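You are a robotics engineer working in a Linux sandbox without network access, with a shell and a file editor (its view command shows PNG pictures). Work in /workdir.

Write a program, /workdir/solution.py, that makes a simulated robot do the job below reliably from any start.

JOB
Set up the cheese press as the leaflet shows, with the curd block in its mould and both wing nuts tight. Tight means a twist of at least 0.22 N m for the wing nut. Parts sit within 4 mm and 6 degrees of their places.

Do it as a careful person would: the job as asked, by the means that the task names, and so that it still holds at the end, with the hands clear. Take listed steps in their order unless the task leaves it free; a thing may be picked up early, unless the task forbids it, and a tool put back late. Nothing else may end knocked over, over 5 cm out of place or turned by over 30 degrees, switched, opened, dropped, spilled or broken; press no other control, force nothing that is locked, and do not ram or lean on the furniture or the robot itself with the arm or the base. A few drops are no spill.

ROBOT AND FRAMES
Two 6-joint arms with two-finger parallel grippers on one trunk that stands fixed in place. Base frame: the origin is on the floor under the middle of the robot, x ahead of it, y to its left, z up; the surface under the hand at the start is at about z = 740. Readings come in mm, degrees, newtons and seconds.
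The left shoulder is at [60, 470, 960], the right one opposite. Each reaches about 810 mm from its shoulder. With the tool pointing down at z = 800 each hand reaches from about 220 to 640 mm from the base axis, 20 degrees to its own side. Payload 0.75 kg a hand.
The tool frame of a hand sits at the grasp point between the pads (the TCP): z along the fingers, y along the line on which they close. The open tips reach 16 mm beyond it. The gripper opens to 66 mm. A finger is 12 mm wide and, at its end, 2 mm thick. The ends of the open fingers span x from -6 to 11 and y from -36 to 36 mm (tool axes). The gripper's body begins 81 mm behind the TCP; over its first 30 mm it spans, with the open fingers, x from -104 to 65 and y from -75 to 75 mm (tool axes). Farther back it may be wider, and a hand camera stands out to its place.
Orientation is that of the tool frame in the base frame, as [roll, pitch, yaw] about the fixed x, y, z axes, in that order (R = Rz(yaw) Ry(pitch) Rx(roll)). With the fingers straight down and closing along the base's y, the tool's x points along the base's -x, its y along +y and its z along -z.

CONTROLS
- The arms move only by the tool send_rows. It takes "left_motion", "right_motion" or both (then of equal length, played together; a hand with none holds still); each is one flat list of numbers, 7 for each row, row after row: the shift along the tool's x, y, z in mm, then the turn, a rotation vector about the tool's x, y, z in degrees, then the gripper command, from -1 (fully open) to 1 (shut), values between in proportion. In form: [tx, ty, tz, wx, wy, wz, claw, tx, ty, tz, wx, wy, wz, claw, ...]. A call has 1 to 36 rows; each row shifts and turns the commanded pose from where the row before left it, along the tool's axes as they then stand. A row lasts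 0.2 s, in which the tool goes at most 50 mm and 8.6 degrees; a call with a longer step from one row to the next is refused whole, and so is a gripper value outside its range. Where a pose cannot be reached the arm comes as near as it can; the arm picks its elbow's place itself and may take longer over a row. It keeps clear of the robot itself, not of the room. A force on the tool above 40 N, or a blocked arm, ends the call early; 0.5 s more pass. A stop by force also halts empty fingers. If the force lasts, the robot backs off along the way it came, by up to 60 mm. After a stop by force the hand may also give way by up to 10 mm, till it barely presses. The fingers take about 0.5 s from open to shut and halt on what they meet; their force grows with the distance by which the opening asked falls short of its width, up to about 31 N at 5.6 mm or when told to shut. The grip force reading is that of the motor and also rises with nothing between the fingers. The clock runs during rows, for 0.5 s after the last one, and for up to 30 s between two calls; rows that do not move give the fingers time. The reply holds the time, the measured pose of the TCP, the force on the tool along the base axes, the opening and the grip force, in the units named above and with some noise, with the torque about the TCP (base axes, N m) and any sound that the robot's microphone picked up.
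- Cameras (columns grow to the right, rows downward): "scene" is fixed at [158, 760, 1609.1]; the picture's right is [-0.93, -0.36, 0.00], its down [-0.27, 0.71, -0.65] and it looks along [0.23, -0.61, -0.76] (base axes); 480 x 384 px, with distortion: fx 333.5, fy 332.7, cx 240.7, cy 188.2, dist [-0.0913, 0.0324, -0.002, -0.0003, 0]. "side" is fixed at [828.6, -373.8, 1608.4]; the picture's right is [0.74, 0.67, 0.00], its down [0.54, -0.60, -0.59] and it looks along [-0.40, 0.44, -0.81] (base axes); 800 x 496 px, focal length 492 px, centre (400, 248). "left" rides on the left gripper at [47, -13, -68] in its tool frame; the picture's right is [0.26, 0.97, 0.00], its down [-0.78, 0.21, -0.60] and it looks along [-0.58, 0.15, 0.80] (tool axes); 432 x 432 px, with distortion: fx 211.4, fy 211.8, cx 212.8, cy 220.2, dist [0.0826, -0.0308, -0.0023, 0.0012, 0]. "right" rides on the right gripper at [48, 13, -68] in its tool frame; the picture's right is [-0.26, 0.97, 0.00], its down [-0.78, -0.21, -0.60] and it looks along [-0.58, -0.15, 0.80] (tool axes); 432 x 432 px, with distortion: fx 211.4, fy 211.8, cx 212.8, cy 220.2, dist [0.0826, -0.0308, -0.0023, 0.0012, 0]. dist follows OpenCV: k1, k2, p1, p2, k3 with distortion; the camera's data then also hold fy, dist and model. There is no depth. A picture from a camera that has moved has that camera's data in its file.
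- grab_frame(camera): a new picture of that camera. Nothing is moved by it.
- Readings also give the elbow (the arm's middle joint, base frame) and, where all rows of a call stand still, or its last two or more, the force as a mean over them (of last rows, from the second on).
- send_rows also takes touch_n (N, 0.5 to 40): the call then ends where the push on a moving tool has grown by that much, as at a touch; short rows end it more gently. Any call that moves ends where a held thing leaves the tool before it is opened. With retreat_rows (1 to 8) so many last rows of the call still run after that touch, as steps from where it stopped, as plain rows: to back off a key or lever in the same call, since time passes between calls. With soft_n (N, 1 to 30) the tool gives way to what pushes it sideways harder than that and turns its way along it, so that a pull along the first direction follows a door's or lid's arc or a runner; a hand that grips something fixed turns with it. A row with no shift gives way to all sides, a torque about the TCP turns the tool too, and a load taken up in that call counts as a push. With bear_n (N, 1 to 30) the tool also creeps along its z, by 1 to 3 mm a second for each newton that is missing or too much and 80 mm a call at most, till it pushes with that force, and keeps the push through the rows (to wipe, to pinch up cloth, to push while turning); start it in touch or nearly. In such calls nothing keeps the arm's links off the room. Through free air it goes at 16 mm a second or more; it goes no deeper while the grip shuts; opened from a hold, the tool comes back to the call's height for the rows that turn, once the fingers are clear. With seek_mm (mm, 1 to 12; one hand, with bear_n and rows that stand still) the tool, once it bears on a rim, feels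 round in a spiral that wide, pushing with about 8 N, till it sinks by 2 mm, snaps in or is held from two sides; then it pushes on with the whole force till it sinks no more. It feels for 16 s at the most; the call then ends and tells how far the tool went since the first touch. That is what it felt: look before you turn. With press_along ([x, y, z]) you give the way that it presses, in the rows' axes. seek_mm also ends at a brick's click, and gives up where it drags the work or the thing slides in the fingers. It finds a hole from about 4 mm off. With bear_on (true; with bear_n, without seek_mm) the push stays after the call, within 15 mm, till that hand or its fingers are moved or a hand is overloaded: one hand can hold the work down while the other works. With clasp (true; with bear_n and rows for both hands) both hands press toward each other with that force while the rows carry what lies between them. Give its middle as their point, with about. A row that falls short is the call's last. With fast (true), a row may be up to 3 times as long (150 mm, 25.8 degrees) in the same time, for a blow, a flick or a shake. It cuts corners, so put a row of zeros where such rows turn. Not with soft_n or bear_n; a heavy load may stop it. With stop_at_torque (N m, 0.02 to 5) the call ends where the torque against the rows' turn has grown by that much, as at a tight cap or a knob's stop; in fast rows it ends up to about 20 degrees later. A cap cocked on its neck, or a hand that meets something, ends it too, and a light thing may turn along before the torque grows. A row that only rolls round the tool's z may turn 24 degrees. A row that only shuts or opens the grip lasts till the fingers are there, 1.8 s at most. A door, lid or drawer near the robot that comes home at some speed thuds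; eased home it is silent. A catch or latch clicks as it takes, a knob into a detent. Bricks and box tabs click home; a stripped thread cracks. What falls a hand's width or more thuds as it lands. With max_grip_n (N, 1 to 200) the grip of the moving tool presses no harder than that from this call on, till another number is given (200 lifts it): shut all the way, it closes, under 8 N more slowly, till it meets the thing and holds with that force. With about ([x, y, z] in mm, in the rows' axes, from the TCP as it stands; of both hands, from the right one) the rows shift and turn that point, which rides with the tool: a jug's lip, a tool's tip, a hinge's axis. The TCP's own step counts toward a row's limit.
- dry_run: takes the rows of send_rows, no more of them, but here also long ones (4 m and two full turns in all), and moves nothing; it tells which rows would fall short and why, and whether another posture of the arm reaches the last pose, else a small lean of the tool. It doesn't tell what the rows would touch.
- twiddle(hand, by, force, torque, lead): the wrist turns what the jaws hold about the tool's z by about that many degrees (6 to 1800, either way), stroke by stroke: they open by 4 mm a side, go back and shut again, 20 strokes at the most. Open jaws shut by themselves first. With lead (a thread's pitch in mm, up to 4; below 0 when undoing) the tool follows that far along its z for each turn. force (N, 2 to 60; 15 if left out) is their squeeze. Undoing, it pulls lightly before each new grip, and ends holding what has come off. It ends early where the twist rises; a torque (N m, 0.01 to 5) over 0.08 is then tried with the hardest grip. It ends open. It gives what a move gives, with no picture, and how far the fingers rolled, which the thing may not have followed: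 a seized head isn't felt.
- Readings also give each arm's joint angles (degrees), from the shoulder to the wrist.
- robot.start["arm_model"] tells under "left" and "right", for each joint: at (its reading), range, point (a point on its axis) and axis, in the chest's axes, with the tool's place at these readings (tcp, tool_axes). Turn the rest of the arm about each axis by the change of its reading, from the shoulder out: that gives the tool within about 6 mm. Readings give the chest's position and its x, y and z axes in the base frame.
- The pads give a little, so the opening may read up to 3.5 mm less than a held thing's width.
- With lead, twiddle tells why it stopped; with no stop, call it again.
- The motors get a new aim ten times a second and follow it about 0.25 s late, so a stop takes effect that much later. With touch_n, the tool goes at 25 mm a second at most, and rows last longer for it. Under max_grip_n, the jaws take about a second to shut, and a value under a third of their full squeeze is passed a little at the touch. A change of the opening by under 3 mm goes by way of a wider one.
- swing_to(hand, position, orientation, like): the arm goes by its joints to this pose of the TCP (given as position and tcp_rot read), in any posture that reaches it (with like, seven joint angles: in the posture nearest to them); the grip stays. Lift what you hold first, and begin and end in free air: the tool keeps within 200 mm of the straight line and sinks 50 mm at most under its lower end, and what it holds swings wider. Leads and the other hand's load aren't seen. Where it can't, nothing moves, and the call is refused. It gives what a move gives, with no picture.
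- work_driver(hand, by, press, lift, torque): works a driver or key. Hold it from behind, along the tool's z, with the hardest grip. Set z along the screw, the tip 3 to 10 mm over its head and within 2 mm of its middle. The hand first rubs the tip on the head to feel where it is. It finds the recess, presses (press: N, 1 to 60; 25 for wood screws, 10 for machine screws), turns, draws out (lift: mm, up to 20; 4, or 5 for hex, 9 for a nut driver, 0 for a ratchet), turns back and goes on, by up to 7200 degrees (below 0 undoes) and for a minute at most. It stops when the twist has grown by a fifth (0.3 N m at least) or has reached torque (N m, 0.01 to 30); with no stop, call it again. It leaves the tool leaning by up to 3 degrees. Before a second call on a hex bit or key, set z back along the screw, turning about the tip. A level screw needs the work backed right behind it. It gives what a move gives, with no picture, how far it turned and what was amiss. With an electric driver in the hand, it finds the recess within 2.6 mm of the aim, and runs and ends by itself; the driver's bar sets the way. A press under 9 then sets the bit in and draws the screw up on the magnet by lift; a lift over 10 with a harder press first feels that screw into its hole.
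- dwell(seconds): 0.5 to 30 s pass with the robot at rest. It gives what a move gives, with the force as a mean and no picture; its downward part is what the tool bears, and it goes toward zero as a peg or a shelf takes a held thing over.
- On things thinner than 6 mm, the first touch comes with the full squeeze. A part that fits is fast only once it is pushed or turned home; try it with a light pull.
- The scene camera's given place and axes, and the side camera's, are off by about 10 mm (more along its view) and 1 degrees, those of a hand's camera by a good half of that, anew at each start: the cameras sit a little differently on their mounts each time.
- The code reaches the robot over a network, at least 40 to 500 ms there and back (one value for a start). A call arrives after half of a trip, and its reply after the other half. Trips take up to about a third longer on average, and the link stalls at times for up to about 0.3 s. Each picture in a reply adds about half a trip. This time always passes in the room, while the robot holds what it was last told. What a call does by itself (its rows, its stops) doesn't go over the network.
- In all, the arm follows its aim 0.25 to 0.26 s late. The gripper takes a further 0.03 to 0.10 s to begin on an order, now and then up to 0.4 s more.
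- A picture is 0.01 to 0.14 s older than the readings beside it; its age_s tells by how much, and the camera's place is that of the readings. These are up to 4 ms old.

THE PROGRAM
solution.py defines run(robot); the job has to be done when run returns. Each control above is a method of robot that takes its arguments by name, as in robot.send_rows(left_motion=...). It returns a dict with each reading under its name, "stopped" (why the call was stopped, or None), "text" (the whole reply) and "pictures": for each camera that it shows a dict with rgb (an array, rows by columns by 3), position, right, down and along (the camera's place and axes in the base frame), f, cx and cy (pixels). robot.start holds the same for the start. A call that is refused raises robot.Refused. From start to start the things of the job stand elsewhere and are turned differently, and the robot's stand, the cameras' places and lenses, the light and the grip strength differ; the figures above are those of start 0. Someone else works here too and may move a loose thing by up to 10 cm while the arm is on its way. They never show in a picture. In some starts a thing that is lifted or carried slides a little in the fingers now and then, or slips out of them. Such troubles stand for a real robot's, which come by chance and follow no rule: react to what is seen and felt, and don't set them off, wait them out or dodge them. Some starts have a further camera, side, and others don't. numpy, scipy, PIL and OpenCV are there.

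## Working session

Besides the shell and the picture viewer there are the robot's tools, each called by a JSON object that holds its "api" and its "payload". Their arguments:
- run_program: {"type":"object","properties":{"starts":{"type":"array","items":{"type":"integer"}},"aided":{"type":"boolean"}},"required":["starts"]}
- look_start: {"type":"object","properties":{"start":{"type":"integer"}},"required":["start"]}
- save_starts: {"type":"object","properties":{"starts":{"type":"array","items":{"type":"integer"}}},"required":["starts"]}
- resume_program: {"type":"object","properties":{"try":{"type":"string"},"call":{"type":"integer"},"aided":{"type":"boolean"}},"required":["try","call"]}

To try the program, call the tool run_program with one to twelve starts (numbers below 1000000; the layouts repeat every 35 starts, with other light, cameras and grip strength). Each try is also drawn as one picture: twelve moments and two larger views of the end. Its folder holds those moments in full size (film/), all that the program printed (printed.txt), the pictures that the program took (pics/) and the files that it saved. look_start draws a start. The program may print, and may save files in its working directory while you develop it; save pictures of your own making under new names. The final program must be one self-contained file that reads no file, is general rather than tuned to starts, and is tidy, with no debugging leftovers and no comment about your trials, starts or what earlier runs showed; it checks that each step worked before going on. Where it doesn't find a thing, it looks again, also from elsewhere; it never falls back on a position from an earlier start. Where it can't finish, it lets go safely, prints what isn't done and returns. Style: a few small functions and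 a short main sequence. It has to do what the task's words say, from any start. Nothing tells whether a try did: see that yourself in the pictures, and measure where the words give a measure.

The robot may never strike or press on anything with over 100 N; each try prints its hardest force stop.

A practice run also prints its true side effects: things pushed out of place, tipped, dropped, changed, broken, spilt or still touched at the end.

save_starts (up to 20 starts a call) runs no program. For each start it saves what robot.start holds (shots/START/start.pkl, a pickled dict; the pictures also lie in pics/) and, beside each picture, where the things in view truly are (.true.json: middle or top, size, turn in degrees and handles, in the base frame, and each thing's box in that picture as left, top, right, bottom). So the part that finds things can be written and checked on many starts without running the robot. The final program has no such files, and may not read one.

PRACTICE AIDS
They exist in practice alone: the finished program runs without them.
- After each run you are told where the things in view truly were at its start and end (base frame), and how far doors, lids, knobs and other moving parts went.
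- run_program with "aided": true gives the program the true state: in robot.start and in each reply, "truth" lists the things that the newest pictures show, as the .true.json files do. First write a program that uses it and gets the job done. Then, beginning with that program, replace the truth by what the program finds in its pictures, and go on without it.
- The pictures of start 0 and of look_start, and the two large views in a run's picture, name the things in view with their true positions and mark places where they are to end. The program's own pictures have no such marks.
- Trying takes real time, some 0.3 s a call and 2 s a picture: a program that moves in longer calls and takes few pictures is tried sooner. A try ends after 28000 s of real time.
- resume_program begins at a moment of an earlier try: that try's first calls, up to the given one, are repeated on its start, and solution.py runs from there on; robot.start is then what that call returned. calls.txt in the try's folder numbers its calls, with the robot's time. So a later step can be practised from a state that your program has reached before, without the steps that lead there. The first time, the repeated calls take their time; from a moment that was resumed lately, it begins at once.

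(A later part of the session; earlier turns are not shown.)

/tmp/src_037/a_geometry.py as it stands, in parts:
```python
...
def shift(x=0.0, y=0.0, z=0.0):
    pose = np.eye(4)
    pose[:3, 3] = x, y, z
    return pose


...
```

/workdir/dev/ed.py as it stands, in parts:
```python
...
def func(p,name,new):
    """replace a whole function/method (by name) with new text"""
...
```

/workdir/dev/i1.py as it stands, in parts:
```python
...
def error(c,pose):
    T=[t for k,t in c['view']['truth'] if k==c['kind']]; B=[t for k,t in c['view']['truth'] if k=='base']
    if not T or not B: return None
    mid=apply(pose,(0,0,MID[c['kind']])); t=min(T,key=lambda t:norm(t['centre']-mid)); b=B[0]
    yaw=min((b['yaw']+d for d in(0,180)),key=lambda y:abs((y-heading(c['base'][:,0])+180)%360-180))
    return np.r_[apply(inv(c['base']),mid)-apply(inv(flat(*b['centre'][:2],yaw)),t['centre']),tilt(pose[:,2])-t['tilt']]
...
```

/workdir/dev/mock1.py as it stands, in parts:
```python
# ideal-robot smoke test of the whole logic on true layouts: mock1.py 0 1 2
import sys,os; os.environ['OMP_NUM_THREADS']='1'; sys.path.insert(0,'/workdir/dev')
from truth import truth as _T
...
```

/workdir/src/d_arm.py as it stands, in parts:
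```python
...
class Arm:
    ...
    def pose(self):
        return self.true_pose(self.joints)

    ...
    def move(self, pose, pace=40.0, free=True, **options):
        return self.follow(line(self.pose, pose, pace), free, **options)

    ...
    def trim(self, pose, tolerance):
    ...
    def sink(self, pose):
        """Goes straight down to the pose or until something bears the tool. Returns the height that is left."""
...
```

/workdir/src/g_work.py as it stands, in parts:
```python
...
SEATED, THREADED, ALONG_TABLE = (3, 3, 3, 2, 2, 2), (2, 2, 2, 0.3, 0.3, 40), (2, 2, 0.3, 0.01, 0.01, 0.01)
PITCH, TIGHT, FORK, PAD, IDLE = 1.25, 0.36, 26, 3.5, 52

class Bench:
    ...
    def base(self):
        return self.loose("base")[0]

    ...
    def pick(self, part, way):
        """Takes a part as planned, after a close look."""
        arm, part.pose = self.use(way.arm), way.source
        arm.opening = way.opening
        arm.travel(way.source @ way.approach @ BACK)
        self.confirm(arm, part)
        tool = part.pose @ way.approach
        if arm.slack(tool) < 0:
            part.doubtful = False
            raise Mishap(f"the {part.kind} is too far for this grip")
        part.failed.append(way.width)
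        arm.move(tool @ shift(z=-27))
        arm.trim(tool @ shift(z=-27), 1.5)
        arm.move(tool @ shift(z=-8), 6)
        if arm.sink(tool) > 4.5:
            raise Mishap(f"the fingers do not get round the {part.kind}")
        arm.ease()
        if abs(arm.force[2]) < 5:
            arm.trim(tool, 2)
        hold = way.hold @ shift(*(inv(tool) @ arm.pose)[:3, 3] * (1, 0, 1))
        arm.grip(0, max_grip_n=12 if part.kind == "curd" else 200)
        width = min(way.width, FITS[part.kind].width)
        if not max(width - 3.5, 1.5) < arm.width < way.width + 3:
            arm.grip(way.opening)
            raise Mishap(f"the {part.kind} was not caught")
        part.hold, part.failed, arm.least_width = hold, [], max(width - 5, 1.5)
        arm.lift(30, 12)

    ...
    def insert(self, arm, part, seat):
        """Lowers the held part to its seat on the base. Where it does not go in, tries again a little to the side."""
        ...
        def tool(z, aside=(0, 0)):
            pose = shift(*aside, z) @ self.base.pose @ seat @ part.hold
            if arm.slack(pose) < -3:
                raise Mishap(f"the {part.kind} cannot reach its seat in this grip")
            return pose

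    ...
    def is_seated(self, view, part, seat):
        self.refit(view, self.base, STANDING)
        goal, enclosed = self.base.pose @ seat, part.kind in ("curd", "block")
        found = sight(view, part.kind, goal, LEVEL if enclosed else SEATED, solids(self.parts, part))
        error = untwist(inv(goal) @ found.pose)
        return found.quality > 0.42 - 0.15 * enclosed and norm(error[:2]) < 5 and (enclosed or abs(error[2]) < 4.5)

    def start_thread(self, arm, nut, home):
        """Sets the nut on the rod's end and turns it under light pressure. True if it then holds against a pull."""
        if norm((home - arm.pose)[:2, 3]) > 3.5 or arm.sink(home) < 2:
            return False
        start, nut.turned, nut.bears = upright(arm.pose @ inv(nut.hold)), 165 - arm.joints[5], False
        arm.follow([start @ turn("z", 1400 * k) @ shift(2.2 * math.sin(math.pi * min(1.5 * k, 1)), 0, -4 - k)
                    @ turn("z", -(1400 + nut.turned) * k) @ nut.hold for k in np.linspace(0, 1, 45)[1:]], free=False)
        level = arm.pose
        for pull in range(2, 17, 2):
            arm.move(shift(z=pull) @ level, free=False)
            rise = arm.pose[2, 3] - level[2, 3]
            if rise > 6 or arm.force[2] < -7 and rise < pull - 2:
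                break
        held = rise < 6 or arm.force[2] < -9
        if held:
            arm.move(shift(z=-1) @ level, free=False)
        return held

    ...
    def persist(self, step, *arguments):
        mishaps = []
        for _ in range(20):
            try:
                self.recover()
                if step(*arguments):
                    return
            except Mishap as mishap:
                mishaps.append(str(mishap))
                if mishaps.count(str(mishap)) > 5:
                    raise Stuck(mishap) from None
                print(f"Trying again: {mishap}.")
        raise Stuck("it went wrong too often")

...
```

```bash
cd /workdir; cat src/d_arm.py; cat dev/ed.py; cat dev/build.sh
```

```text
# ---------------------------------------------------------------- the arms

OPEN, CRUISE = 66.0, 990.0
SAG, FRICTION = np.array([(0, -0.85, -0.55, 0, 0, 0), (0.15, 0.68, 0.4, 0.12, 0.15, 0.16)])
LOWEST, HIGHEST = np.array([[-120, -150, 9, -150, 11, -172], [120, -8, 150, 150, 122, 172]])


class Mishap(Exception):
    """Something went otherwise than planned. The step is tried again after a fresh look."""


class Stuck(Exception):
    """The job cannot go on."""


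class Arm:
    """`joints` are as read and `offset` makes them true. The motors' `aim` leads them by `sag` and by friction."""

    def __init__(self, robot, side):
        self.robot, self.side, self.sign = robot, side, 1 if side == "left" else -1
        model = robot.start["arm_model"][side]
        chest = frame(robot.start["chest position"], np.transpose(robot.start["chest axes"]))
        points = apply(chest, [model["point"][1], model["point"][3], model["point"][5], model["tcp"]])
        self.shoulder, self.links = points[0], norm(np.diff(points, axis=0), axis=1)
        self.offset, self.way, self.sag = np.zeros(6), np.zeros(6), np.array(SAG)
        self.opening, self.least_width, self.aligned = OPEN, -math.inf, False
        self.read(robot.start)
        self.aim = self.goal = self.joints
        picture = robot.start["pictures"][side]
        self.nominal = inv(self.pose) @ camera_pose(picture)
        self.mount = find_mount(picture, self.nominal, self.width)

    def forward(self, q):
        upper, fore, last = self.links
        return (shift(*self.shoulder) @ turn("z", q[0]) @ turn("y", q[1]) @ shift(upper) @ turn("y", q[2]) @ shift(fore)
                @ turn("x", q[3]) @ turn("y", q[4]) @ turn("x", q[5]) @ shift(last) @ turn("y", 90))

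    def inverse(self, pose):
        upper, fore, last = self.links
        x, y, z = pose[:3, 3] - last * pose[:3, 2] - self.shoulder
        span = math.hypot(x, y, z)
        bend = math.acos(min((span ** 2 - upper ** 2 - fore ** 2) / (2 * upper * fore), 1))
        pitch = -math.asin(z / span) - math.atan2(fore * math.sin(bend), upper + fore * math.cos(bend))
        arm = np.degrees([math.atan2(y, x), pitch, bend])
        m = (turn("z", arm[0]) @ turn("y", arm[1] + arm[2])).T @ pose @ turn("y", -90)
        return np.r_[arm, np.degrees([math.atan2(m[1, 0], -m[2, 0]), math.acos(m[0, 0]), math.atan2(m[0, 1], m[0, 2])])]

    def true_pose(self, joints):
        return self.forward(joints + self.offset)

    @property
    def pose(self):
        return self.true_pose(self.joints)

    @property
    def lag(self):
        return norm((self.true_pose(self.goal) - self.pose)[:3, 3])

    def solve(self, pose):
        return self.inverse(pose) - self.offset

    def slack(self, pose):
        """Degrees between the joints at this pose and the nearest limit. A nearly straight elbow is unsteady and counts less."""
        joints = self.solve(pose)
        return min(((joints - LOWEST) / (1, 1, 2, 1, 1, 1)).min(), (HIGHEST - joints).min())

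    def bearing(self, spot):
        return heading(spot[:2] - self.shoulder[:2])

    def read(self, reply):
        self.stopped = bool(reply["stopped"]) or "out of reach" in reply["text"]
        self.width, self.posture = reply[self.side + "_grip_width"], reply[self.side + "_joint angles"]
        self.force, self.torque = reply[self.side + "_wrist_force"], reply[self.side + "_wrist_torque"]
        axes = Rotation.from_euler("xyz", reply[self.side + "_tcp_rot"], degrees=True).as_matrix()
        self.joints = self.inverse(frame(reply[self.side + "_position"], axes))

    def steps(self, aim, count):
        poses = [self.forward(q) for q in np.linspace(self.aim, aim, count + 1)]
        return np.array([untwist(inv(a) @ b) for a, b in zip(poses, poses[1:])])

    def send(self, aims, pace=7.8, **options):
        """Plays the joint aims as rows. False if the robot stopped early."""
        rows = []
        for aim in aims:
            steps = self.steps(aim, 6)
            count = math.ceil(6 * max(norm(steps[:, :3], axis=1).max() / 44, norm(steps[:, 3:], axis=1).max() / pace, 0.01))
            rows += [[*step, 1 - 2 * self.opening / OPEN] for step in self.steps(aim, count).round(6).tolist()]
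            self.aim = aim
        for i in range(0, len(rows), 36):
            self.read(self.robot.send_rows(**{self.side + "_motion": sum(rows[i:i + 36], [])}, **options))
            if self.stopped:
                self.aim, self.goal, self.way, self.aligned = self.joints, self.joints, np.zeros(6), False
            if self.width < self.least_width:
                self.least_width = -math.inf
                raise Mishap("the part has left the fingers")
            if self.stopped:
                return False
        return True

    def steer(self, goals, free=True, **options):
        """Goes through joint goals, leading each joint against its friction. In free air it learns the sag."""
        aims = []
        for goal in goals:
            self.way = np.where(abs(goal - self.goal) > 0.02, np.sign(goal - self.goal), self.way)
            self.goal = goal
            aims.append(goal + self.sag + FRICTION * self.way)
        arrived = self.send(aims, **options)
        if free:
            self.sag = np.clip(self.sag + 0.4 * np.clip(self.goal - self.joints, -1, 1), -2.5, 2.5)
            if not arrived or self.lag > 18:
                self.aim, self.goal, self.aligned = self.joints + self.sag * arrived, self.joints, False
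                raise Mishap("the arm was held up")
        return arrived

    def trace(self, poses, start):
        """Joint goals along the poses. A rolling joint stops at its end instead of going round the other way."""
        return np.clip(np.unwrap([start, *map(self.solve, poses)], period=360, axis=0), -173, 173)

    def follow(self, poses, free=True, **options):
        return self.steer(self.trace(poses, self.joints)[1:], free, **options)

    def move(self, pose, pace=40.0, free=True, **options):
        return self.follow(line(self.pose, pose, pace), free, **options)

    def settle(self, pose, tolerance=0.5):
        """Comes down to the pose, then trims the waist and the wrist until the tool is plumb with it."""
        if self.pose[2, 3] > pose[2, 3] + 14:
            self.move(shift(z=10) @ pose, 10)
        self.sink(pose)
        self.trim(pose, tolerance)

    def trim(self, pose, tolerance):
        sag = self.sag.copy()
        for _ in range(7):
            error = (pose - self.pose)[:2, 3]
            if norm(error) < tolerance:
                return
            if self.pose[2, 3] < pose[2, 3] - 1:  # each small move shakes the arm down as long as it is led that way
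                self.way[1:3] = 0
            slopes = [(self.true_pose(self.joints + step) - self.pose)[:2, 3] for step in np.eye(6)[[0, 4]]]
            self.sag[[0, 4]] += np.clip(np.linalg.solve(np.transpose(slopes), error), -0.3, 0.3)
            self.steer([self.goal], free=False)
        if norm(error) > 2:
            self.sag = sag

    def hover(self, pose):
        """Gets the tool plumb with the pose and not much lower."""
        for _ in range(3):
            self.trim(pose, 0.7)
            if self.pose[2, 3] > pose[2, 3] - 4:
                return
            self.move(shift(z=2) @ pose, 2)

    def roll(self, angle, **options):
        """Turns the last joint alone, and returns the angle that it made."""
        before, step = self.joints[5], np.eye(6)[5] * angle
        self.goal = self.goal + step
        self.send([self.aim + step], **options)
        return self.joints[5] - before

    def ease(self):
        """Stops pressing on whatever the tool has met."""
        if self.lag > 2.5:
            self.move(shift(z=0.3) @ self.pose, free=False)

    def sink(self, pose):
        """Goes straight down to the pose or until something bears the tool. Returns the height that is left."""
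        height = self.pose[2, 3] - pose[2, 3]
        while 1 < (left := self.pose[2, 3] - pose[2, 3]) < height + 7:
            steps = height - np.linspace(0, min(0.7 * left + 0.3, 6), 4)[1:]
            height = steps[-1]
            if not self.follow([shift(z=z) @ pose for z in steps], free=False):
                break
        return self.pose[2, 3] - pose[2, 3]

    def wriggle(self, pose):
        """Sinks to the pose. Where the tool catches, it circles under light pressure. True if it gets there."""
        for radius in (2.5, 4, 5.5, 3, 4.5):
            if (height := self.sink(pose)) < 5:
                return True
            self.follow([shift(*apply(turn("z", 40 * i), (radius * min(i / 4, 1, 5 - i / 4), 0, height - 4)) + pose[:3, 3])
                         @ turn("z", radius / 7 * math.sin(i * 0.47)) @ frame((0, 0, 0), pose[:3, :3]) for i in range(1, 21)], free=False)
        return self.sink(pose) < 5

    def lift(self, height, pace=20.0):
        self.move(self.above(self.pose, self.pose[2, 3] + height), pace)

    def above(self, pose, height=CRUISE):
        """The pose raised to a height, and drawn in as far as the reach asks for."""
        pose = shift(z=max(height - pose[2, 3], 0)) @ pose
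        inward = shift(*apply(turn("z", self.bearing(pose[:2, 3])), (-4, 0, 0)))
        for _ in range(60):
            joints = self.solve(pose)
            if joints[2] > LOWEST[2] + 6 and (joints < HIGHEST - 1)[[1, 4]].all():
                break
            pose = inward @ pose
        return pose

    def align(self):
        """Rows count from the robot's own command, which is unknown at first and after a stop. A swing sets it outright."""
        self.move(self.above(self.pose), free=False)
        pose = self.forward(self.aim)
        with suppress(self.robot.Refused):
            self.read(self.robot.swing_to(hand=self.side, position=pose[:3, 3].tolist(), like=self.posture,
                                          orientation=Rotation.from_matrix(pose[:3, :3]).as_euler("xyz", degrees=True).tolist()))
            self.aligned = True

    def travel(self, pose):
        """Up, across at cruising height, and down."""
        if not self.aligned:
            self.align()
        up = self.trace(line(self.pose, self.above(self.pose)), self.joints)
        down = self.trace(line(pose, self.above(pose)), self.solve(pose))
        self.steer([*up[1:], *down[::-1]])

    def park(self):
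        self.travel(flat(260, 480 * self.sign, 0, 1020) @ downward())

    def grip(self, opening, **options):
        self.opening = opening
        self.send([self.aim], **options)

    def look(self):
        picture = self.robot.grab_frame(camera=self.side)["pictures"][self.side]
        view = View(picture)
        view.pose = self.mount
        view.cover(Shape(fingers(self.width), step=50), np.eye(4))
        self.joints = self.inverse(camera_pose(picture) @ inv(self.nominal))
        view.arm, view.joints, view.pose = self, self.joints, self.pose @ self.mount
        return view
def sub(p,*pairs):
    p=p if '/' in p else '/workdir/src/'+p.replace('.py','')+'.py'; s=open(p).read()
    for a,b in zip(pairs[::2],pairs[1::2]):
        assert a in s,(p,a); s=s.replace(a,b)
    open(p,'w').write(s)
def func(p,name,new):
    """replace a whole function/method (by name) with new text"""
    import re
    p=p if '/' in p else '/workdir/src/'+p.replace('.py','')+'.py'; s=open(p).read()
    m=re.search(r'^( *)(?:@[^\n]*\n *)*def '+name+r'\(',s,re.M); assert m,name
    d=s.index('def '+name+'(',m.start()); ind=len(m.group(1))
    e=re.compile(r'\n+(?= {0,%d}\S)'%ind).search(s,d); end=e.start() if e else len(s.rstrip('\n'))
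    open(p,'w').write(s[:m.start()]+new.strip('\n')+s[end:])
#!/bin/bash
# build.sh [extra files...] -> solution.py
cd /workdir; cat src/a_geometry.py src/b_shapes.py src/c_view.py src/d_arm.py src/e_scene.py src/e_hunt.py src/f_plan.py src/g_work.py "$@" > solution.py; python3 -c "import ast;ast.parse(open('solution.py').read())"
```

```bash
cd /workdir; sed -n 280,300p src/g_work.py; cat dev/x_common.py; cat dev/mm.sh; cat src/f_plan.py
```

```text
                raise Mishap(f"the {part.kind} cannot reach its seat in this grip")
            return pose

        def has_gone_in(depth):
            self.inspect(arm, part)
            error = untwist(inv(self.base.pose @ seat) @ part.pose)
            return error[2] < depth + 5 and norm(error[3:5]) < 4

        self.carry(arm, part, tool(rise + 40))
        self.base.doubtful, seen = True, [self.sight_base(self.inspect(arm, part), part, seat)]
        aside, drift = np.zeros(2), turn("z", arm.bearing(self.base.spot))[:2, 0] * 0.8
        for attempt in range(6):
            arm.steer([arm.solve(tool(rise + 16))])
            seen.append(self.sight_base(self.inspect(arm, part), part, seat))
            if False in seen and True not in seen:
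                self.miss(self.base)
            arm.settle(tool(rise + {"curd": 8, "nut": 5.5}.get(part.kind, 4), aside))
            depth = rise + 9 - tip_height(part.hold) if part.kind == "curd" else fit.drop - 1
            home = tool(depth, aside - drift)
            if self.start_thread(arm, part, home) if part.kind == "nut" else arm.wriggle(home) and has_gone_in(depth):
                if part.kind == "curd":

# ---- dev helpers
import sys,pickle,os,time,functools,traceback
np.set_printoptions(suppress=True,linewidth=200,precision=1)
CALL_CAP=1300
def desc(T): return '(%.0f,%.0f,%.0f|%.0f t%.0f)'%(*T[:3,3],heading(T[:,0]),np.degrees(np.arccos(min(1,abs(T[2,2])))))
def vec(v): return '['+' '.join('%.1f'%x for x in v)+']'
_log=open('trace.txt','w',buffering=1); _d=[0]; _calls=[0]; _pics=[]
def log(*a): print('%4d'%_calls[0],' '*_d[0],*a,file=_log)
def fmt(x):
    if isinstance(x,Part): return x.kind+desc(x.pose)
    if isinstance(x,Arm): return x.side[0].upper()
    if isinstance(x,Carry): return f'{x.arm.side[0].upper()}{np.degrees(np.arccos(min(1,-x.hold[2,2]))):.0f} c{x.cost:.1f} ->'+desc(x.goal)
    if isinstance(x,Tow): return f'{x.arm.side[0].upper()} c{x.cost:.1f} ->'+desc(x.track[-1])
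    if isinstance(x,np.ndarray): return desc(x) if x.shape==(4,4) else vec(x)
    if isinstance(x,(View,list,tuple,dict,Bench,np.random.Generator)): return ''
    return getattr(x,'__name__',None) or str(x)
def traced(cls,name,quiet=False):
    f=getattr(cls,name)
    @functools.wraps(f)
    def g(self,*a,**k):
        if name=='persist': save(self,'state_%d.pkl'%_calls[0])
        log(name,*[fmt(x) for x in a if not quiet]); _d[0]+=1
        try: r=f(self,*a,**k)
        except Exception as e:
            if not hasattr(e,'seen'): e.seen=1; log('!!',type(e).__name__,str(e)[:150],'' if isinstance(e,(Mishap,Stuck)) else traceback.format_exc())
            raise
        finally: _d[0]-=1
        if r is False: log(name,'FAILED')
        if name=='relocate': log(' at',fmt(a[0]),vec(apply(a[0].pose,a[0].shape.middle)),{(tuple(t['centre']),t['yaw'],t['tilt']) for v in _pics[-3:] for k,t in v.truth if k==a[0].kind})
        if name=='survey': log(*[fmt(p) for p in self.parts],*[vec(a.offset) for a in self.arms])
        return r
    setattr(cls,name,g)
_hunt=hunt
def hunt(views,part,known,*a):
    F=_hunt(views,part,known,*a)
    with open('hunts.seq','ab') as f: pickle.dump(dict(kind=part.kind,views=[v.n for v in views],known=[(o.kind,o.pose,o.seat is not None) for o in known],args=a,found=F[:3]),f)
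    log('hunt',[v.n for v in views],*['%.2f'%s+desc(p) for s,p in F[:3]])
    for v in views: v.items=[(part.kind,F[0][1])]
    return F
for n in ('persist','survey','relocate','pick','tow','push','withdraw','stand_up'):
    if hasattr(Bench,n): traced(Bench,n)
for n in ('put_down','insert','start_thread','straddle','tighten'): traced(Bench,n,True)
def _wrap(cls,name,after):
    f=getattr(cls,name)
    def g(self,*a,**k):
        r=f(self,*a,**k); after(self,r,*a,**k); return r
    setattr(cls,name,g)
def _read(self,r,reply):
    if reply is not self.robot.start: _calls[0]+=1
    if _calls[0]>CALL_CAP: log('CAP'); raise SystemExit
    self.reply=reply
    if 'sound' in reply and reply['sound'] or 'icrophone' in reply['text']: log('SOUND',reply.get('sound'),reply['text'][-200:])
    if self.stopped: log('STOP',self.side,(reply['stopped'] or [l for l in reply['text'].split('\n') if 'out of reach' in l][0])[:150])
_wrap(Arm,'read',_read)
_KIND={'press base':'base','drain grid':'grid','cheese mould':'mould','curd block':'curd','press block':'block','cross bar':'bar','spacer sleeve':'sleeve','wing nut':'nut','curd board':'board','leaflet':'leaflet'}
_MID=dict(base=87.5,grid=6,mould=25,curd=20,block=20,bar=9,sleeve=10,nut=12,board=6,leaflet=130)
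class _Spy:
    def __init__(s,r): s.r=r; s.reply={}
    def grab_frame(s,**k): s.reply=s.r.grab_frame(**k); return s.reply
_look0=Arm.look
def _look(self):
    r=self.robot; self.robot=s=_Spy(r)
    try: v=_look0(self)
    finally: self.robot=r
    _calls[0]+=1; v.n=_calls[0]; v.items=[]; v.truth=[(_KIND.get(t['name']),t) for t in s.reply.get('truth',[])]; _pics.append(v)
    while len(_pics)>7: _store(_pics.pop(0))
    return v
Arm.look=_look
def true_rel(view,kind,pose,base):
    T=[t for k,t in view.truth if k==kind]; B=[t for k,t in view.truth if k=='base']
    if not T or not B: return ''
    mid=apply(pose,(0,0,_MID[kind])); t=min(T,key=lambda t:norm(t['centre']-mid)); b=B[0]
    yaw=min((b['yaw']+d for d in(0,180)),key=lambda y:abs((y-heading(base[:,0])+180)%360-180))
    tr=apply(inv(flat(*b['centre'][:2],yaw)),t['centre']); be=apply(inv(base),mid)
    return 'true'+vec(tr-(0,0,_MID[kind]))+' y%d t%d'%((t['yaw']-yaw+90)%180-90,t['tilt'])+' err'+vec(be-tr)
def spy(name,label):
    f=getattr(Bench,name)
    def g(self,view,part,*a,**k):
        p=part.pose; q=[]; global sight; s0=sight
        def s1(*a,**k): r=s0(*a,**k); q.append((a[1],r)); return r
        sight=s1
        try: r=f(self,view,part,*a,**k)
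        finally:
            sight=s0; b=max((s for k,s in q if k==part.kind),key=lambda s:s.quality)
            if name=='is_seated': p=self.base.pose@a[0]
            H=[h for h in self.parts if h.hold is not None]
            x=true_rel(view,part.kind,b.pose,self.base.pose) if name=='is_seated' else true_rel(view,H[0].kind,H[0].pose,self.base.pose) if H and part.kind=='base' else ''
            log(label,part.kind,vec(untwist(inv(p)@b.pose)),'q%.2f sh%.2f'%(b.quality,b.share),x); view.items.append((part.kind,b.pose))
        if r is not None and not r: log('MISS',[(t['centre'],t['yaw'],t['tilt']) for k,t in view.truth if k==part.kind])
        return r
    setattr(Bench,name,g)
spy('refit','see'); spy('is_seated','CHECK'); spy('sight_nut','NUT')
_wrap(Bench,'sight_base',lambda self,r,view,part,seat: part.kind in STUDS and log('rod',r,true_rel(view,part.kind,part.pose,self.base.pose)))
_wrap(Arm,'hover',lambda self,r,pose: log('hovering',vec(self.pose[:3,3]-pose[:3,3])))
_let=Bench.let_go
def _letgo(self,arm,part):
    if part.kind=='curd': log('release',vec((inv(self.base.pose)@arm.pose@inv(part.hold))[:3,3]),'tips %.1f'%(tip_height(arm.pose)-TABLE))
    _let(self,arm,part)
Bench.let_go=_letgo
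_inspect=Bench.inspect
def inspect(self,arm,part):
    h=part.hold; q=[]; f0=View.fit
    def f1(*a,**k): r=f0(*a,**k); q.append(r); return r
    View.fit=f1
    try: return _inspect(self,arm,part)
    finally:
        View.fit=f0; log('held',vec(untwist(h@inv(part.hold))),'w',arm.width,'q%.2f'%max([s.quality for s in q if s.pose is part.pose]+[0]),true_rel(_pics[-1],part.kind,part.pose,self.base.pose)); _pics[-1].items.append((part.kind,part.pose))
Bench.inspect=inspect
def F(a): return vec(a.reply[a.side+'_wrist_force'])
def _trim(self,r,pose,tolerance):
    if tolerance<.55 or norm((self.pose-pose)[:2,3])>tolerance: log('trimmed',vec(self.pose[:3,3]-pose[:3,3]))
_wrap(Arm,'trim',_trim)
_wrap(Arm,'align',lambda self,r: log('aligned',self.aligned,vec(self.goal-self.joints),vec(self.sag)))
_wrap(Arm,'sink',lambda self,r,pose: log('sunk',vec(self.pose[:3,3]-pose[:3,3]),'F',F(self)))
def st(a): return 'j6 %.1f '%a.joints[5]+vec(a.pose[:3,3])+' F'+F(a)+' M%.2f lag %.1f w%.1f'%(a.torque[2],(a.aim-a.joints)[5],a.width)
_wrap(Bench,'advance',lambda self,r,nut,*b,**k: log('roll %.0f'%nut.turned,st(nut.arm)))
def _fol(self,r,poses,free=True,**k):
    f=sys._getframe(2).f_code.co_name; g=sys._getframe(3).f_code.co_name
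    if f in('tighten','wriggle','start_thread') or g=='start_thread' and f=='move': log(' ',f[:5],st(self))
_wrap(Arm,'follow',_fol)
def _store(v):
    if hasattr(v,'rgb'):
        with open('views.seq','ab') as f: pickle.dump(dict(n=v.n,rgb=v.rgb,f=v.focal[0],fy=v.focal[1],cx=v.centre[0],cy=v.centre[1],dist=v.dist,pose=v.pose,blind=v.blind>.1,items=v.items,truth=v.truth,side=v.arm.side,joints=v.joints),f)
def dump():
    while _pics: _store(_pics.pop(0))
def save(b,name):
    pickle.dump(([{k:v for k,v in vars(a).items() if k not in('robot','reply')} for a in b.arms],[{k:(b.arms.index(v) if k=='arm' else v) for k,v in vars(p).items() if k not in('shape','sightings')} for p in b.parts],b.arms.index(b.busy)),open(name,'wb'))
def restore(robot,name):
    A,P,i=pickle.load(open(name,'rb')); b=Bench.__new__(Bench); b.robot=robot; b.arms=[]; b.parts=[]
    for d in A: a=Arm.__new__(Arm); vars(a).update(d); a.robot=robot; a.read(robot.start); b.arms.append(a)
    for d in P:
        q=Part(d['kind'],d['pose']); vars(q).update(d); b.parts.append(q)
        if 'arm' in d: q.arm=b.arms[d['arm']]
    b.busy=b.arms[i]; return b
_run=run
def run(robot):
    try: _run(robot)
    except SystemExit: print('call cap')
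    finally: log('cpu %.0f'%time.process_time()); dump()
#!/bin/bash
# mm.sh starts... : mock on two cores, compact output
cd /workdir; a=(); b=(); i=0; for s in "$@"; do if ((i++%2)); then b+=($s); else a+=($s); fi; done
timeout 570 python3 dev/mock1.py ${a[@]} > /tmp/m0.txt 2>&1 & : > /tmp/m1.txt; [ -n "$b" ] && timeout 570 python3 dev/mock1.py ${b[@]} > /tmp/m1.txt 2>&1; wait
cat /tmp/m0.txt /tmp/m1.txt | uniq | sed 's/The press is set up./ok/; s/Not done.*//; s/Trying again/T/' | paste -sd' ' | sed 's/} /}\n/g; s/\.0//g' | tr -s ' ' | sort -n | cut -c1-170

# ---------------------------------------------------------------- planning

STATION = flat(337, -47, 128)
BACK, PUSH = shift(z=-50), 75
STACK, ONE_WAY_UP = ("grid", "mould", "curd", "block", "bar"), ("block", "nut")
Fit = namedtuple("Fit", "width height offset seat entry drop", defaults=[0])
FITS = {"grid": Fit(58, 11, 28, 35, 57, 10), "mould": Fit(58, 36, 28, 47, 57), "curd": Fit(46, 36, 20, 47, 97, 26),
        "block": Fit(22, 29, 14, 87, 97), "bar": Fit(36, 11, 0, 127, ROD_TOP),
        "sleeve": Fit(21, 12, 0, 145, ROD_TOP), "nut": Fit(18, 11, 0, 165, ROD_TOP, 3)}
# Further grips, for parts that lie awkwardly: the cost, the width, where the pads are, and their turn about x and about z.
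AWKWARD = {"grid": [(5, 59, (0, 0, 6), 12, 0), (7, 59, (0, 2, 1.5), 24, 0)],
           "mould": [(5, 3.3, (0, 27.35, 42), 0, 0), (5, 3.4, (50.35, 0, 42), 0, 90), (5, 3.4, (50.35, 0, 42), 0, -90)],
           "curd": [(7, 60, (0, -1, 21.5), 40, 0), (3, 40, (0, -20, 20), 90, 0)],
           "block": [(5, 48, (0, 0, 9), 0, 0), (3, 12.6, (0, -21, 6.3), 90, 0)],
           "bar": [(x * x / 500, 36.1, (x, 0, 11), 0, 0) for x in (30, -30, 55, -55, 80, -80)] + [(3, 18, (0, -15, 9), 90, 0)],
           "sleeve": [],
           "nut": [(4, 18, (0, 0, 11), 0, 25), (7, 4, (-18, 0, 17), 0, 0), (5.5, 46, (0, 0, 17), 0, 90), (5.5, 45, (0, 0, 17), 0, 72),
                   (7, 46.1, (0, 5, 15), 0, 90), (7, 46.1, (0, -5, 15), 0, 90)]}
Carry = namedtuple("Carry", "cost arm source approach hold width opening goal", defaults=[None] * 7)
Tow = namedtuple("Tow", "cost arm tools track")


def symmetries(kind):
    return [turn("z", yaw) for yaw in range(0, 360, 30 if kind == "sleeve" else 180)]


@lru_cache(None)
def holds(kind):
    """Ways to hold a part, the plainest first: the cost, the width, and in the part's frame the tool before and after it shuts.

    Meeting a part askew lends the arm more reach; the pads straighten a tall part, or a nut's wing."""
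    fit, ways = FITS[kind], []
    plain = shift(z=fit.height)
    grips = [(0, fit.width, plain, plain), (3, fit.width + 0.1, *[shift(z=3) @ plain] * 2)]
    grips += [(5, fit.width, plain @ turn("x", angle), plain) for angle in (10, -10) if fit.height > 20]
    for (cost, width, (x, y, z), roll, yaw), side in product(AWKWARD[kind], (1, -1) if kind != "bar" else (1,)):
        place = shift(x, y * side, z) @ turn("x", roll * side) @ turn("z", yaw * side)
        grips += [(cost, width, place @ turn("z", angle), place) for angle in ((0, 30 * side) if width == 4 else (0,))]
    steepest = 160 if kind in ONE_WAY_UP else 100
    for (cost, width, before, after), lean in product(grips, (*range(-steepest, steepest + 1, 10), 15, 45, -45, 75, -75)):
        for offset in {*np.linspace(-fit.offset, fit.offset, 9 if width == fit.width else 5)}:
            tool = shift(offset) @ downward(lean) @ shift(-3, 0, -8)
            price = cost + (lean / 35) ** 2 + (offset / 25) ** 2 + 8 * (kind == "nut" and landing_tilt(kind, after @ tool) > 45)
            ways.append((price, width, before @ tool, after @ tool))
    return sorted(ways, key=lambda way: way[0])


def equivalents(part):
    """The poses in which a part fills the same space."""
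    flips = [np.eye(4)] + [shift(z=part.shape.corners[:, 2].max()) @ turn("x", 180)] * (part.kind not in ONE_WAY_UP)
    return [part.pose @ flip @ yaw for flip in flips for yaw in symmetries(part.kind)]


def landing_tilt(kind, hold):
    """A part held from its side is left on its edge, so that it falls upright. A nut that would fall back is laid on its hub."""
    angle = max(tilt(-hold[:, 2]) - 50 + 5 * np.sign(hold[2, 0].round(1)), 0.45 * abs(90 - tilt(hold[:, 1])))
    return max(angle, 88) if kind == "nut" and angle > 27 else angle


def landing(kind, hold):
    """The tool over the spot where it lets go."""
    pose = righting(hold, landing_tilt(kind, hold))
    tool = shift(z=-apply(pose, SHAPES[kind].corners)[:, 2].min()) @ pose @ hold
    return shift(z=max(-tip_height(tool), 0)) @ tool


def tip_height(tool, opening=0):
    return apply(tool, np.vstack(fingers(opening)))[:, 2].min()


def strain(arm, tools, opening, others):
    """The cost of having the hand at these poses: it grows near joint limits and obstacles, and is infinite beyond them."""
    slack, room = min(map(arm.slack, tools)), math.inf
    if slack < 1.5 or apply(tools[0], hand(opening).corners)[:, 2].min() < TABLE - 2:
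        return math.inf
    for tool in tools:
        if (room := min(room, gap(hand(opening), tool, others + [PLATFORM]))) < 1:
            return math.inf
    return max(10 - slack, 0) ** 2 / 25 + max(12 - room, 0) ** 2 / 25 + 4 * max(3 - room, 0)


def pickups(arms, part, others):
    """The ways in which a hand can take the part, roughly the best first. Grips that have failed on it come later."""
    ways = [(cost + (tilt(-(source @ hold)[:, 2]) / 35) ** 2 + 4 * part.failed.count(width), source, width, approach, hold)
            for (cost, width, approach, hold), source in product(holds(part.kind), equivalents(part)) if source[2] @ hold[:, 2] < -0.6]
    for (cost, source, width, approach, hold), arm in product(sorted(ways, key=lambda way: way[0]), arms):
        tool = source @ approach
        if arm.slack(tool) > 1.5 and gap(hand(width), tool, others) > -1:
            extra, opening = min((strain(arm, [tool, tool @ BACK], opening, others) + penalty, opening)
                                 for opening, penalty in {min(width + 12, OPEN): 1, min(width + 26, OPEN): 0}.items())
            if extra < math.inf and gap(hand(opening), tool, solids([part])) > 1:
                yield Carry(cost + extra + 2 * max(TABLE + 1 - tip_height(tool, opening), 0), arm, source, approach, hold, width, opening)


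def seat_on(base, kind, side):
    """Where a part belongs: in the middle of the base, or on the rod to the robot's left (side 1) or right (-1)."""
    return base @ shift((kind in ("sleeve", "nut")) * side * ROD * np.sign(base[1, 0]), 0, FITS[kind].seat)


def seating(arm, kind, hold, seat, others):
    """The cost of setting a part on its seat in this hold, and the way round in which it is least."""
    fit, options = FITS[kind], [(math.inf, None)]
    if tilt(-hold[:, 2]) < (2 if kind == "nut" else 52):
        for goal in [seat @ yaw for yaw in symmetries("sleeve" if kind == "nut" else kind)]:
            tools = [shift(z=z) @ goal @ hold for z in (max(fit.drop, 5), fit.entry - fit.seat + 40)]
            cost = abs(arm.solve(tools[0])[5] + 130 * (kind == "nut")) / 150
            if cost < min(option[0] for option in options):
                options.append((cost + strain(arm, tools, loosened(kind), others), goal))
    return min(options, key=lambda option: option[0])


def plan_seating(arms, part, seat, others):
    """The best way to carry a part straight to its seat, or None."""
    best = Carry(math.inf)
    for pickup in pickups(arms, part, others):
        if pickup.cost > best.cost + 2 or part.upset:
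            break
        cost, goal = seating(pickup.arm, part.kind, pickup.hold, seat, others)
        if pickup.cost + cost < best.cost and pickup.width == FITS[part.kind].width:
            best = pickup._replace(cost=pickup.cost + cost, goal=goal)
    return best if best.arm else None


def plan_taker(arms, part, base, side):
    """The arm that had best seat a part, and its hold."""
    seat, ways = seat_on(base, part.kind, side), []
    for arm, (cost, *_, hold) in product(arms, holds(part.kind)):
        cost += norm(arm.shoulder[:2] - part.spot) / 25
        if cost < min((way.cost for way in ways), default=math.inf):
            ways.append(Carry(cost + seating(arm, part.kind, hold, seat, [(SHAPES["base"], base)])[0], arm, hold=hold))
    return min(ways, key=lambda way: way.cost)


def loosened(kind):
    return min(FITS[kind].width + 10, OPEN)


def plan_shift(arms, part, taker, others, taboo):
    """The best way to take a part to a free place that suits its taker, or None."""
    ways = sorted(islice(pickups(arms, part, others), 16), key=lambda way: way.cost)[:8]
    return plan_landing(ways, part, taker, others, taboo) if ways else None


def plan_landing(ways, part, taker, others, taboo):
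    goals, shoulder = [], taker.arm.shoulder[:2]
    landings = [(way, landing(part.kind, way.hold)) for way in ways]
    for x, y, yaw in product(range(240, 601, 30), range(-520, 581, 30), (0, 45, -45, 90)):
        goal = flat(x, y, heading((x, y) - shoulder) + yaw)
        price = max(abs(norm((x, y) - shoulder) - 400) - 80, 0) / 25 + norm((x, y) - part.spot) / 150 + abs(yaw) / 90
        goals.append((price + 8 * np.random.random() * part.upset, goal))
    best = Carry(math.inf)
    for price, goal in sorted(goals, key=lambda pair: pair[0]):
        if price + ways[0].cost > best.cost:
            break
        places = [goal @ yaw for yaw in symmetries(part.kind)]
        options = [(way, place, place @ tool) for way, tool in landings for place in places if way.arm.slack(place @ tool) > 5]
        if not options or (room := gap(part.shape, goal, others + taboo + [PLATFORM])) < 20:
            continue
        price += max(50 - room, 0) / 10 + min(strain(taker.arm, [max((place @ taker.hold for place in places), key=taker.arm.slack)], 50, others), 15)
        for way, place, tool in options:
            cost = price + way.cost + abs(way.arm.solve(tool)[5]) / 200
            if cost < best.cost:
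                cost += strain(way.arm, [tool, shift(z=50) @ tool], min(way.width + 12, OPEN), others)
                best = min(best, way._replace(cost=cost, goal=place), key=lambda way: way.cost)
    return best if best.arm else None


def plan_push(arms, part, others):
    """The arm, and the poses between which its shut fingertips slide a part to a handier place, from behind it or else from on top."""
    points, pushes = apply(part.pose, part.shape.points), []
    for arm, swing in product(arms, range(0, 360, 30)):
        back = turn("z", arm.bearing(part.spot) + swing)
        slid = [shift(*-k * PUSH * back[:3, 0]) @ part.pose for k in (0.3, 1)]
        price = abs(norm(slid[1][:2, 3] - arm.shoulder[:2]) - 400) / 20 + np.random.random() * len(part.failed)
        price += sum(min(max(15 - gap(part.shape, pose, others + [PLATFORM]), 0), 40) for pose in slid) / 6
        x, y, z = apply(inv(back), points).T
        for aside, beyond, lean in product((0, 0.2, -0.2, 0.4, -0.4), (22, 10, -8), range(-20, 51, 10)):
            line_y = (y.min() + y.max()) / 2 + aside * np.ptp(y)
            spot = apply(back, (x[abs(y - line_y) < 4].max() + beyond, line_y, max(z.min(), TABLE) + 3))
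            start, end = [flat(*(spot - k * PUSH * back[:3, 0])[:2], arm.bearing(spot), spot[2])
                          @ downward(lean - 12 * k * (lean > 20)) @ shift(-9, 0, -15) for k in (0, 1)]
            if beyond > 0 or part.kind != "mould":
                pushes.append((price + 6 * abs(aside) + abs(lean) / 15 + 3 * (beyond < 0) - beyond / 15, arm, start, end))
    best = math.inf, None, None, None
    for cost, arm, start, end in sorted(pushes, key=lambda push: push[0]):
        if cost < best[0]:
            cost += strain(arm, [start, shift(z=60) @ start, end], 0, others)
            best = min(best, (cost, arm, start, end), key=lambda push: push[0])
    return best[1:]


def rods(pose):
    return apply(pose, [(ROD, 0, 0), (-ROD, 0, 0)])[:, :2]


def plan_tow(arms, front, rear, goal, swing):
    """Pulls the rod at `front` to the goal, straight or swinging round the other rod, which trails behind."""
    a, b = complex(*front - rear), complex(*goal - rear)
    spots = [rear + (z.real, z.imag) for z in (a * (b / a) ** k if swing else a + (b - a) * k for k in np.linspace(0, 1, 13))]
    track = []
    for spot in spots:
        rear = spot + (rear - spot) * 2 * ROD / norm(rear - spot)
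        track.append(flat(*(spot + rear) / 2, heading(spot - rear)))
    for lean, arm in product((25, 30, 35, 40, 45), arms):
        tools = [flat(*spot, arm.bearing(spot), TABLE + 110) @ downward(lean) @ shift(-3) for spot in spots]
        if min(min(arm.slack(tool), arm.slack(shift(z=85) @ tool)) for tool in tools) > 8:
            return Tow(lean / 10 + norm(goal - front) / 100, arm, tools, track)
    return Tow(50, None, None, track)


def plan_tows(arms, base, others):
    """The one or two pulls that bring the base to the station with the least in their way."""
    plans = []
    for (front, rear), (near, far) in product(permutations(rods(base.pose)), permutations(rods(STATION))):
        tows = [plan_tow(arms, front, rear, near, norm(rear - far) < 30)]
        held, trailed = rods(tows[0].track[-1])
        if norm(trailed - far) > 12:
            tows.append(plan_tow(arms, trailed, held, far, True))
        track = [(base.shape, pose) for tow in tows for pose in tow.track[2::2]]
        blocking = [part for part in others if gap(part.shape, part.pose, track) < 18]
        cost = sum(tow.cost for tow in tows) + sum(3 if part.kind in FITS else 30 for part in blocking)
        cost += 30 * (min(apply(pose, base.shape.corners)[:, 0].min() for _, pose in track) < 185)
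        if tows[0].arm and norm(front - near) > 8:
            plans.append((cost, tows[0], track, [part for part in blocking if part.kind in FITS]))
    if not plans:
        raise Stuck("the base is out of reach")
    return min(plans, key=lambda plan: plan[0])[1:]
```

```bash
cd /workdir; rm -rf /tmp/src_039; cp -r src /tmp/src_039; python3 - <<'E'
import sys; sys.path.insert(0,'/workdir/dev'); from ed import *
func('d_arm','hover','''
    def hover(self, pose):
        """Gets the tool plumb with the pose and not much lower."""
        for _ in range(3):
            if self.pose[2, 3] < pose[2, 3] - 3:
                self.move(shift(z=1) @ pose, 2)
            self.sink(pose)
            self.trim(pose, 0.7)
            if self.pose[2, 3] > pose[2, 3] - 3:
                return
''')
sub('g_work',
'''        if norm((home - arm.pose)[:2, 3]) > 3.5 or arm.sink(home) < 2:
            return False
''','''        if norm((home - arm.pose)[:2, 3]) > 3.5:
            return False
        arm.sink(home)
''',
'''                if part.kind == "curd":
                    arm.hover(tool(depth))
                else:
''','''                if part.kind in ENCLOSED:
                    arm.hover(tool(depth if part.kind == "curd" else (arm.pose - tool(0))[2, 3] + 3.5))
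                else:
''',
'''        goal, enclosed = self.base.pose @ seat, part.kind in ("curd", "block")
''','''        goal, enclosed = self.base.pose @ seat, part.kind in ENCLOSED
''',
'''        return found.quality > 0.42 - 0.15 * enclosed and norm(error[:2]) < 5 and (enclosed or abs(error[2]) < 4.5)
''','''        return found.quality > CONVINCING[part.kind] and norm(error[:2]) < 5 and (enclosed or abs(error[2]) < 4.5 + 1.5 * (part.kind == "sleeve"))
''',
'''PITCH, TIGHT,''','''ENCLOSED, CONVINCING = ("curd", "block"), dict(grid=0.6, mould=0.4, curd=0.27, block=0.5, bar=0.7, sleeve=0.5)
PITCH, TIGHT,''',
'''            arm.trim(tool, 2)
''','''            arm.trim(tool, 2)
            arm.sink(tool)
''',
'for _ in range(20):','for _ in range(30):','mishaps.count(str(mishap)) > 5','mishaps.count(str(mishap)) > 9')
E
dev/build.sh; dev/mm.sh 0 7 13 19
```

```text
0 ok calls 561 sim 780 cpu 15 picks 11 tows 2 pulls 0 {}
7 ok calls 652 sim 863 cpu 22 picks 14 tows 2 pulls 1 {'curd hits grid': 37}
13 ok calls 590 sim 790 cpu 18 picks 13 tows 2 pulls 0 {'hand hits nut': 425}
19 ok calls 690 sim 919 cpu 13 picks 13 tows 2 pulls 3 {'hand hits nut': 521}
```

```bash
cd /workdir; dev/build.sh dev/x_common.py
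```

```text
(no output)
```

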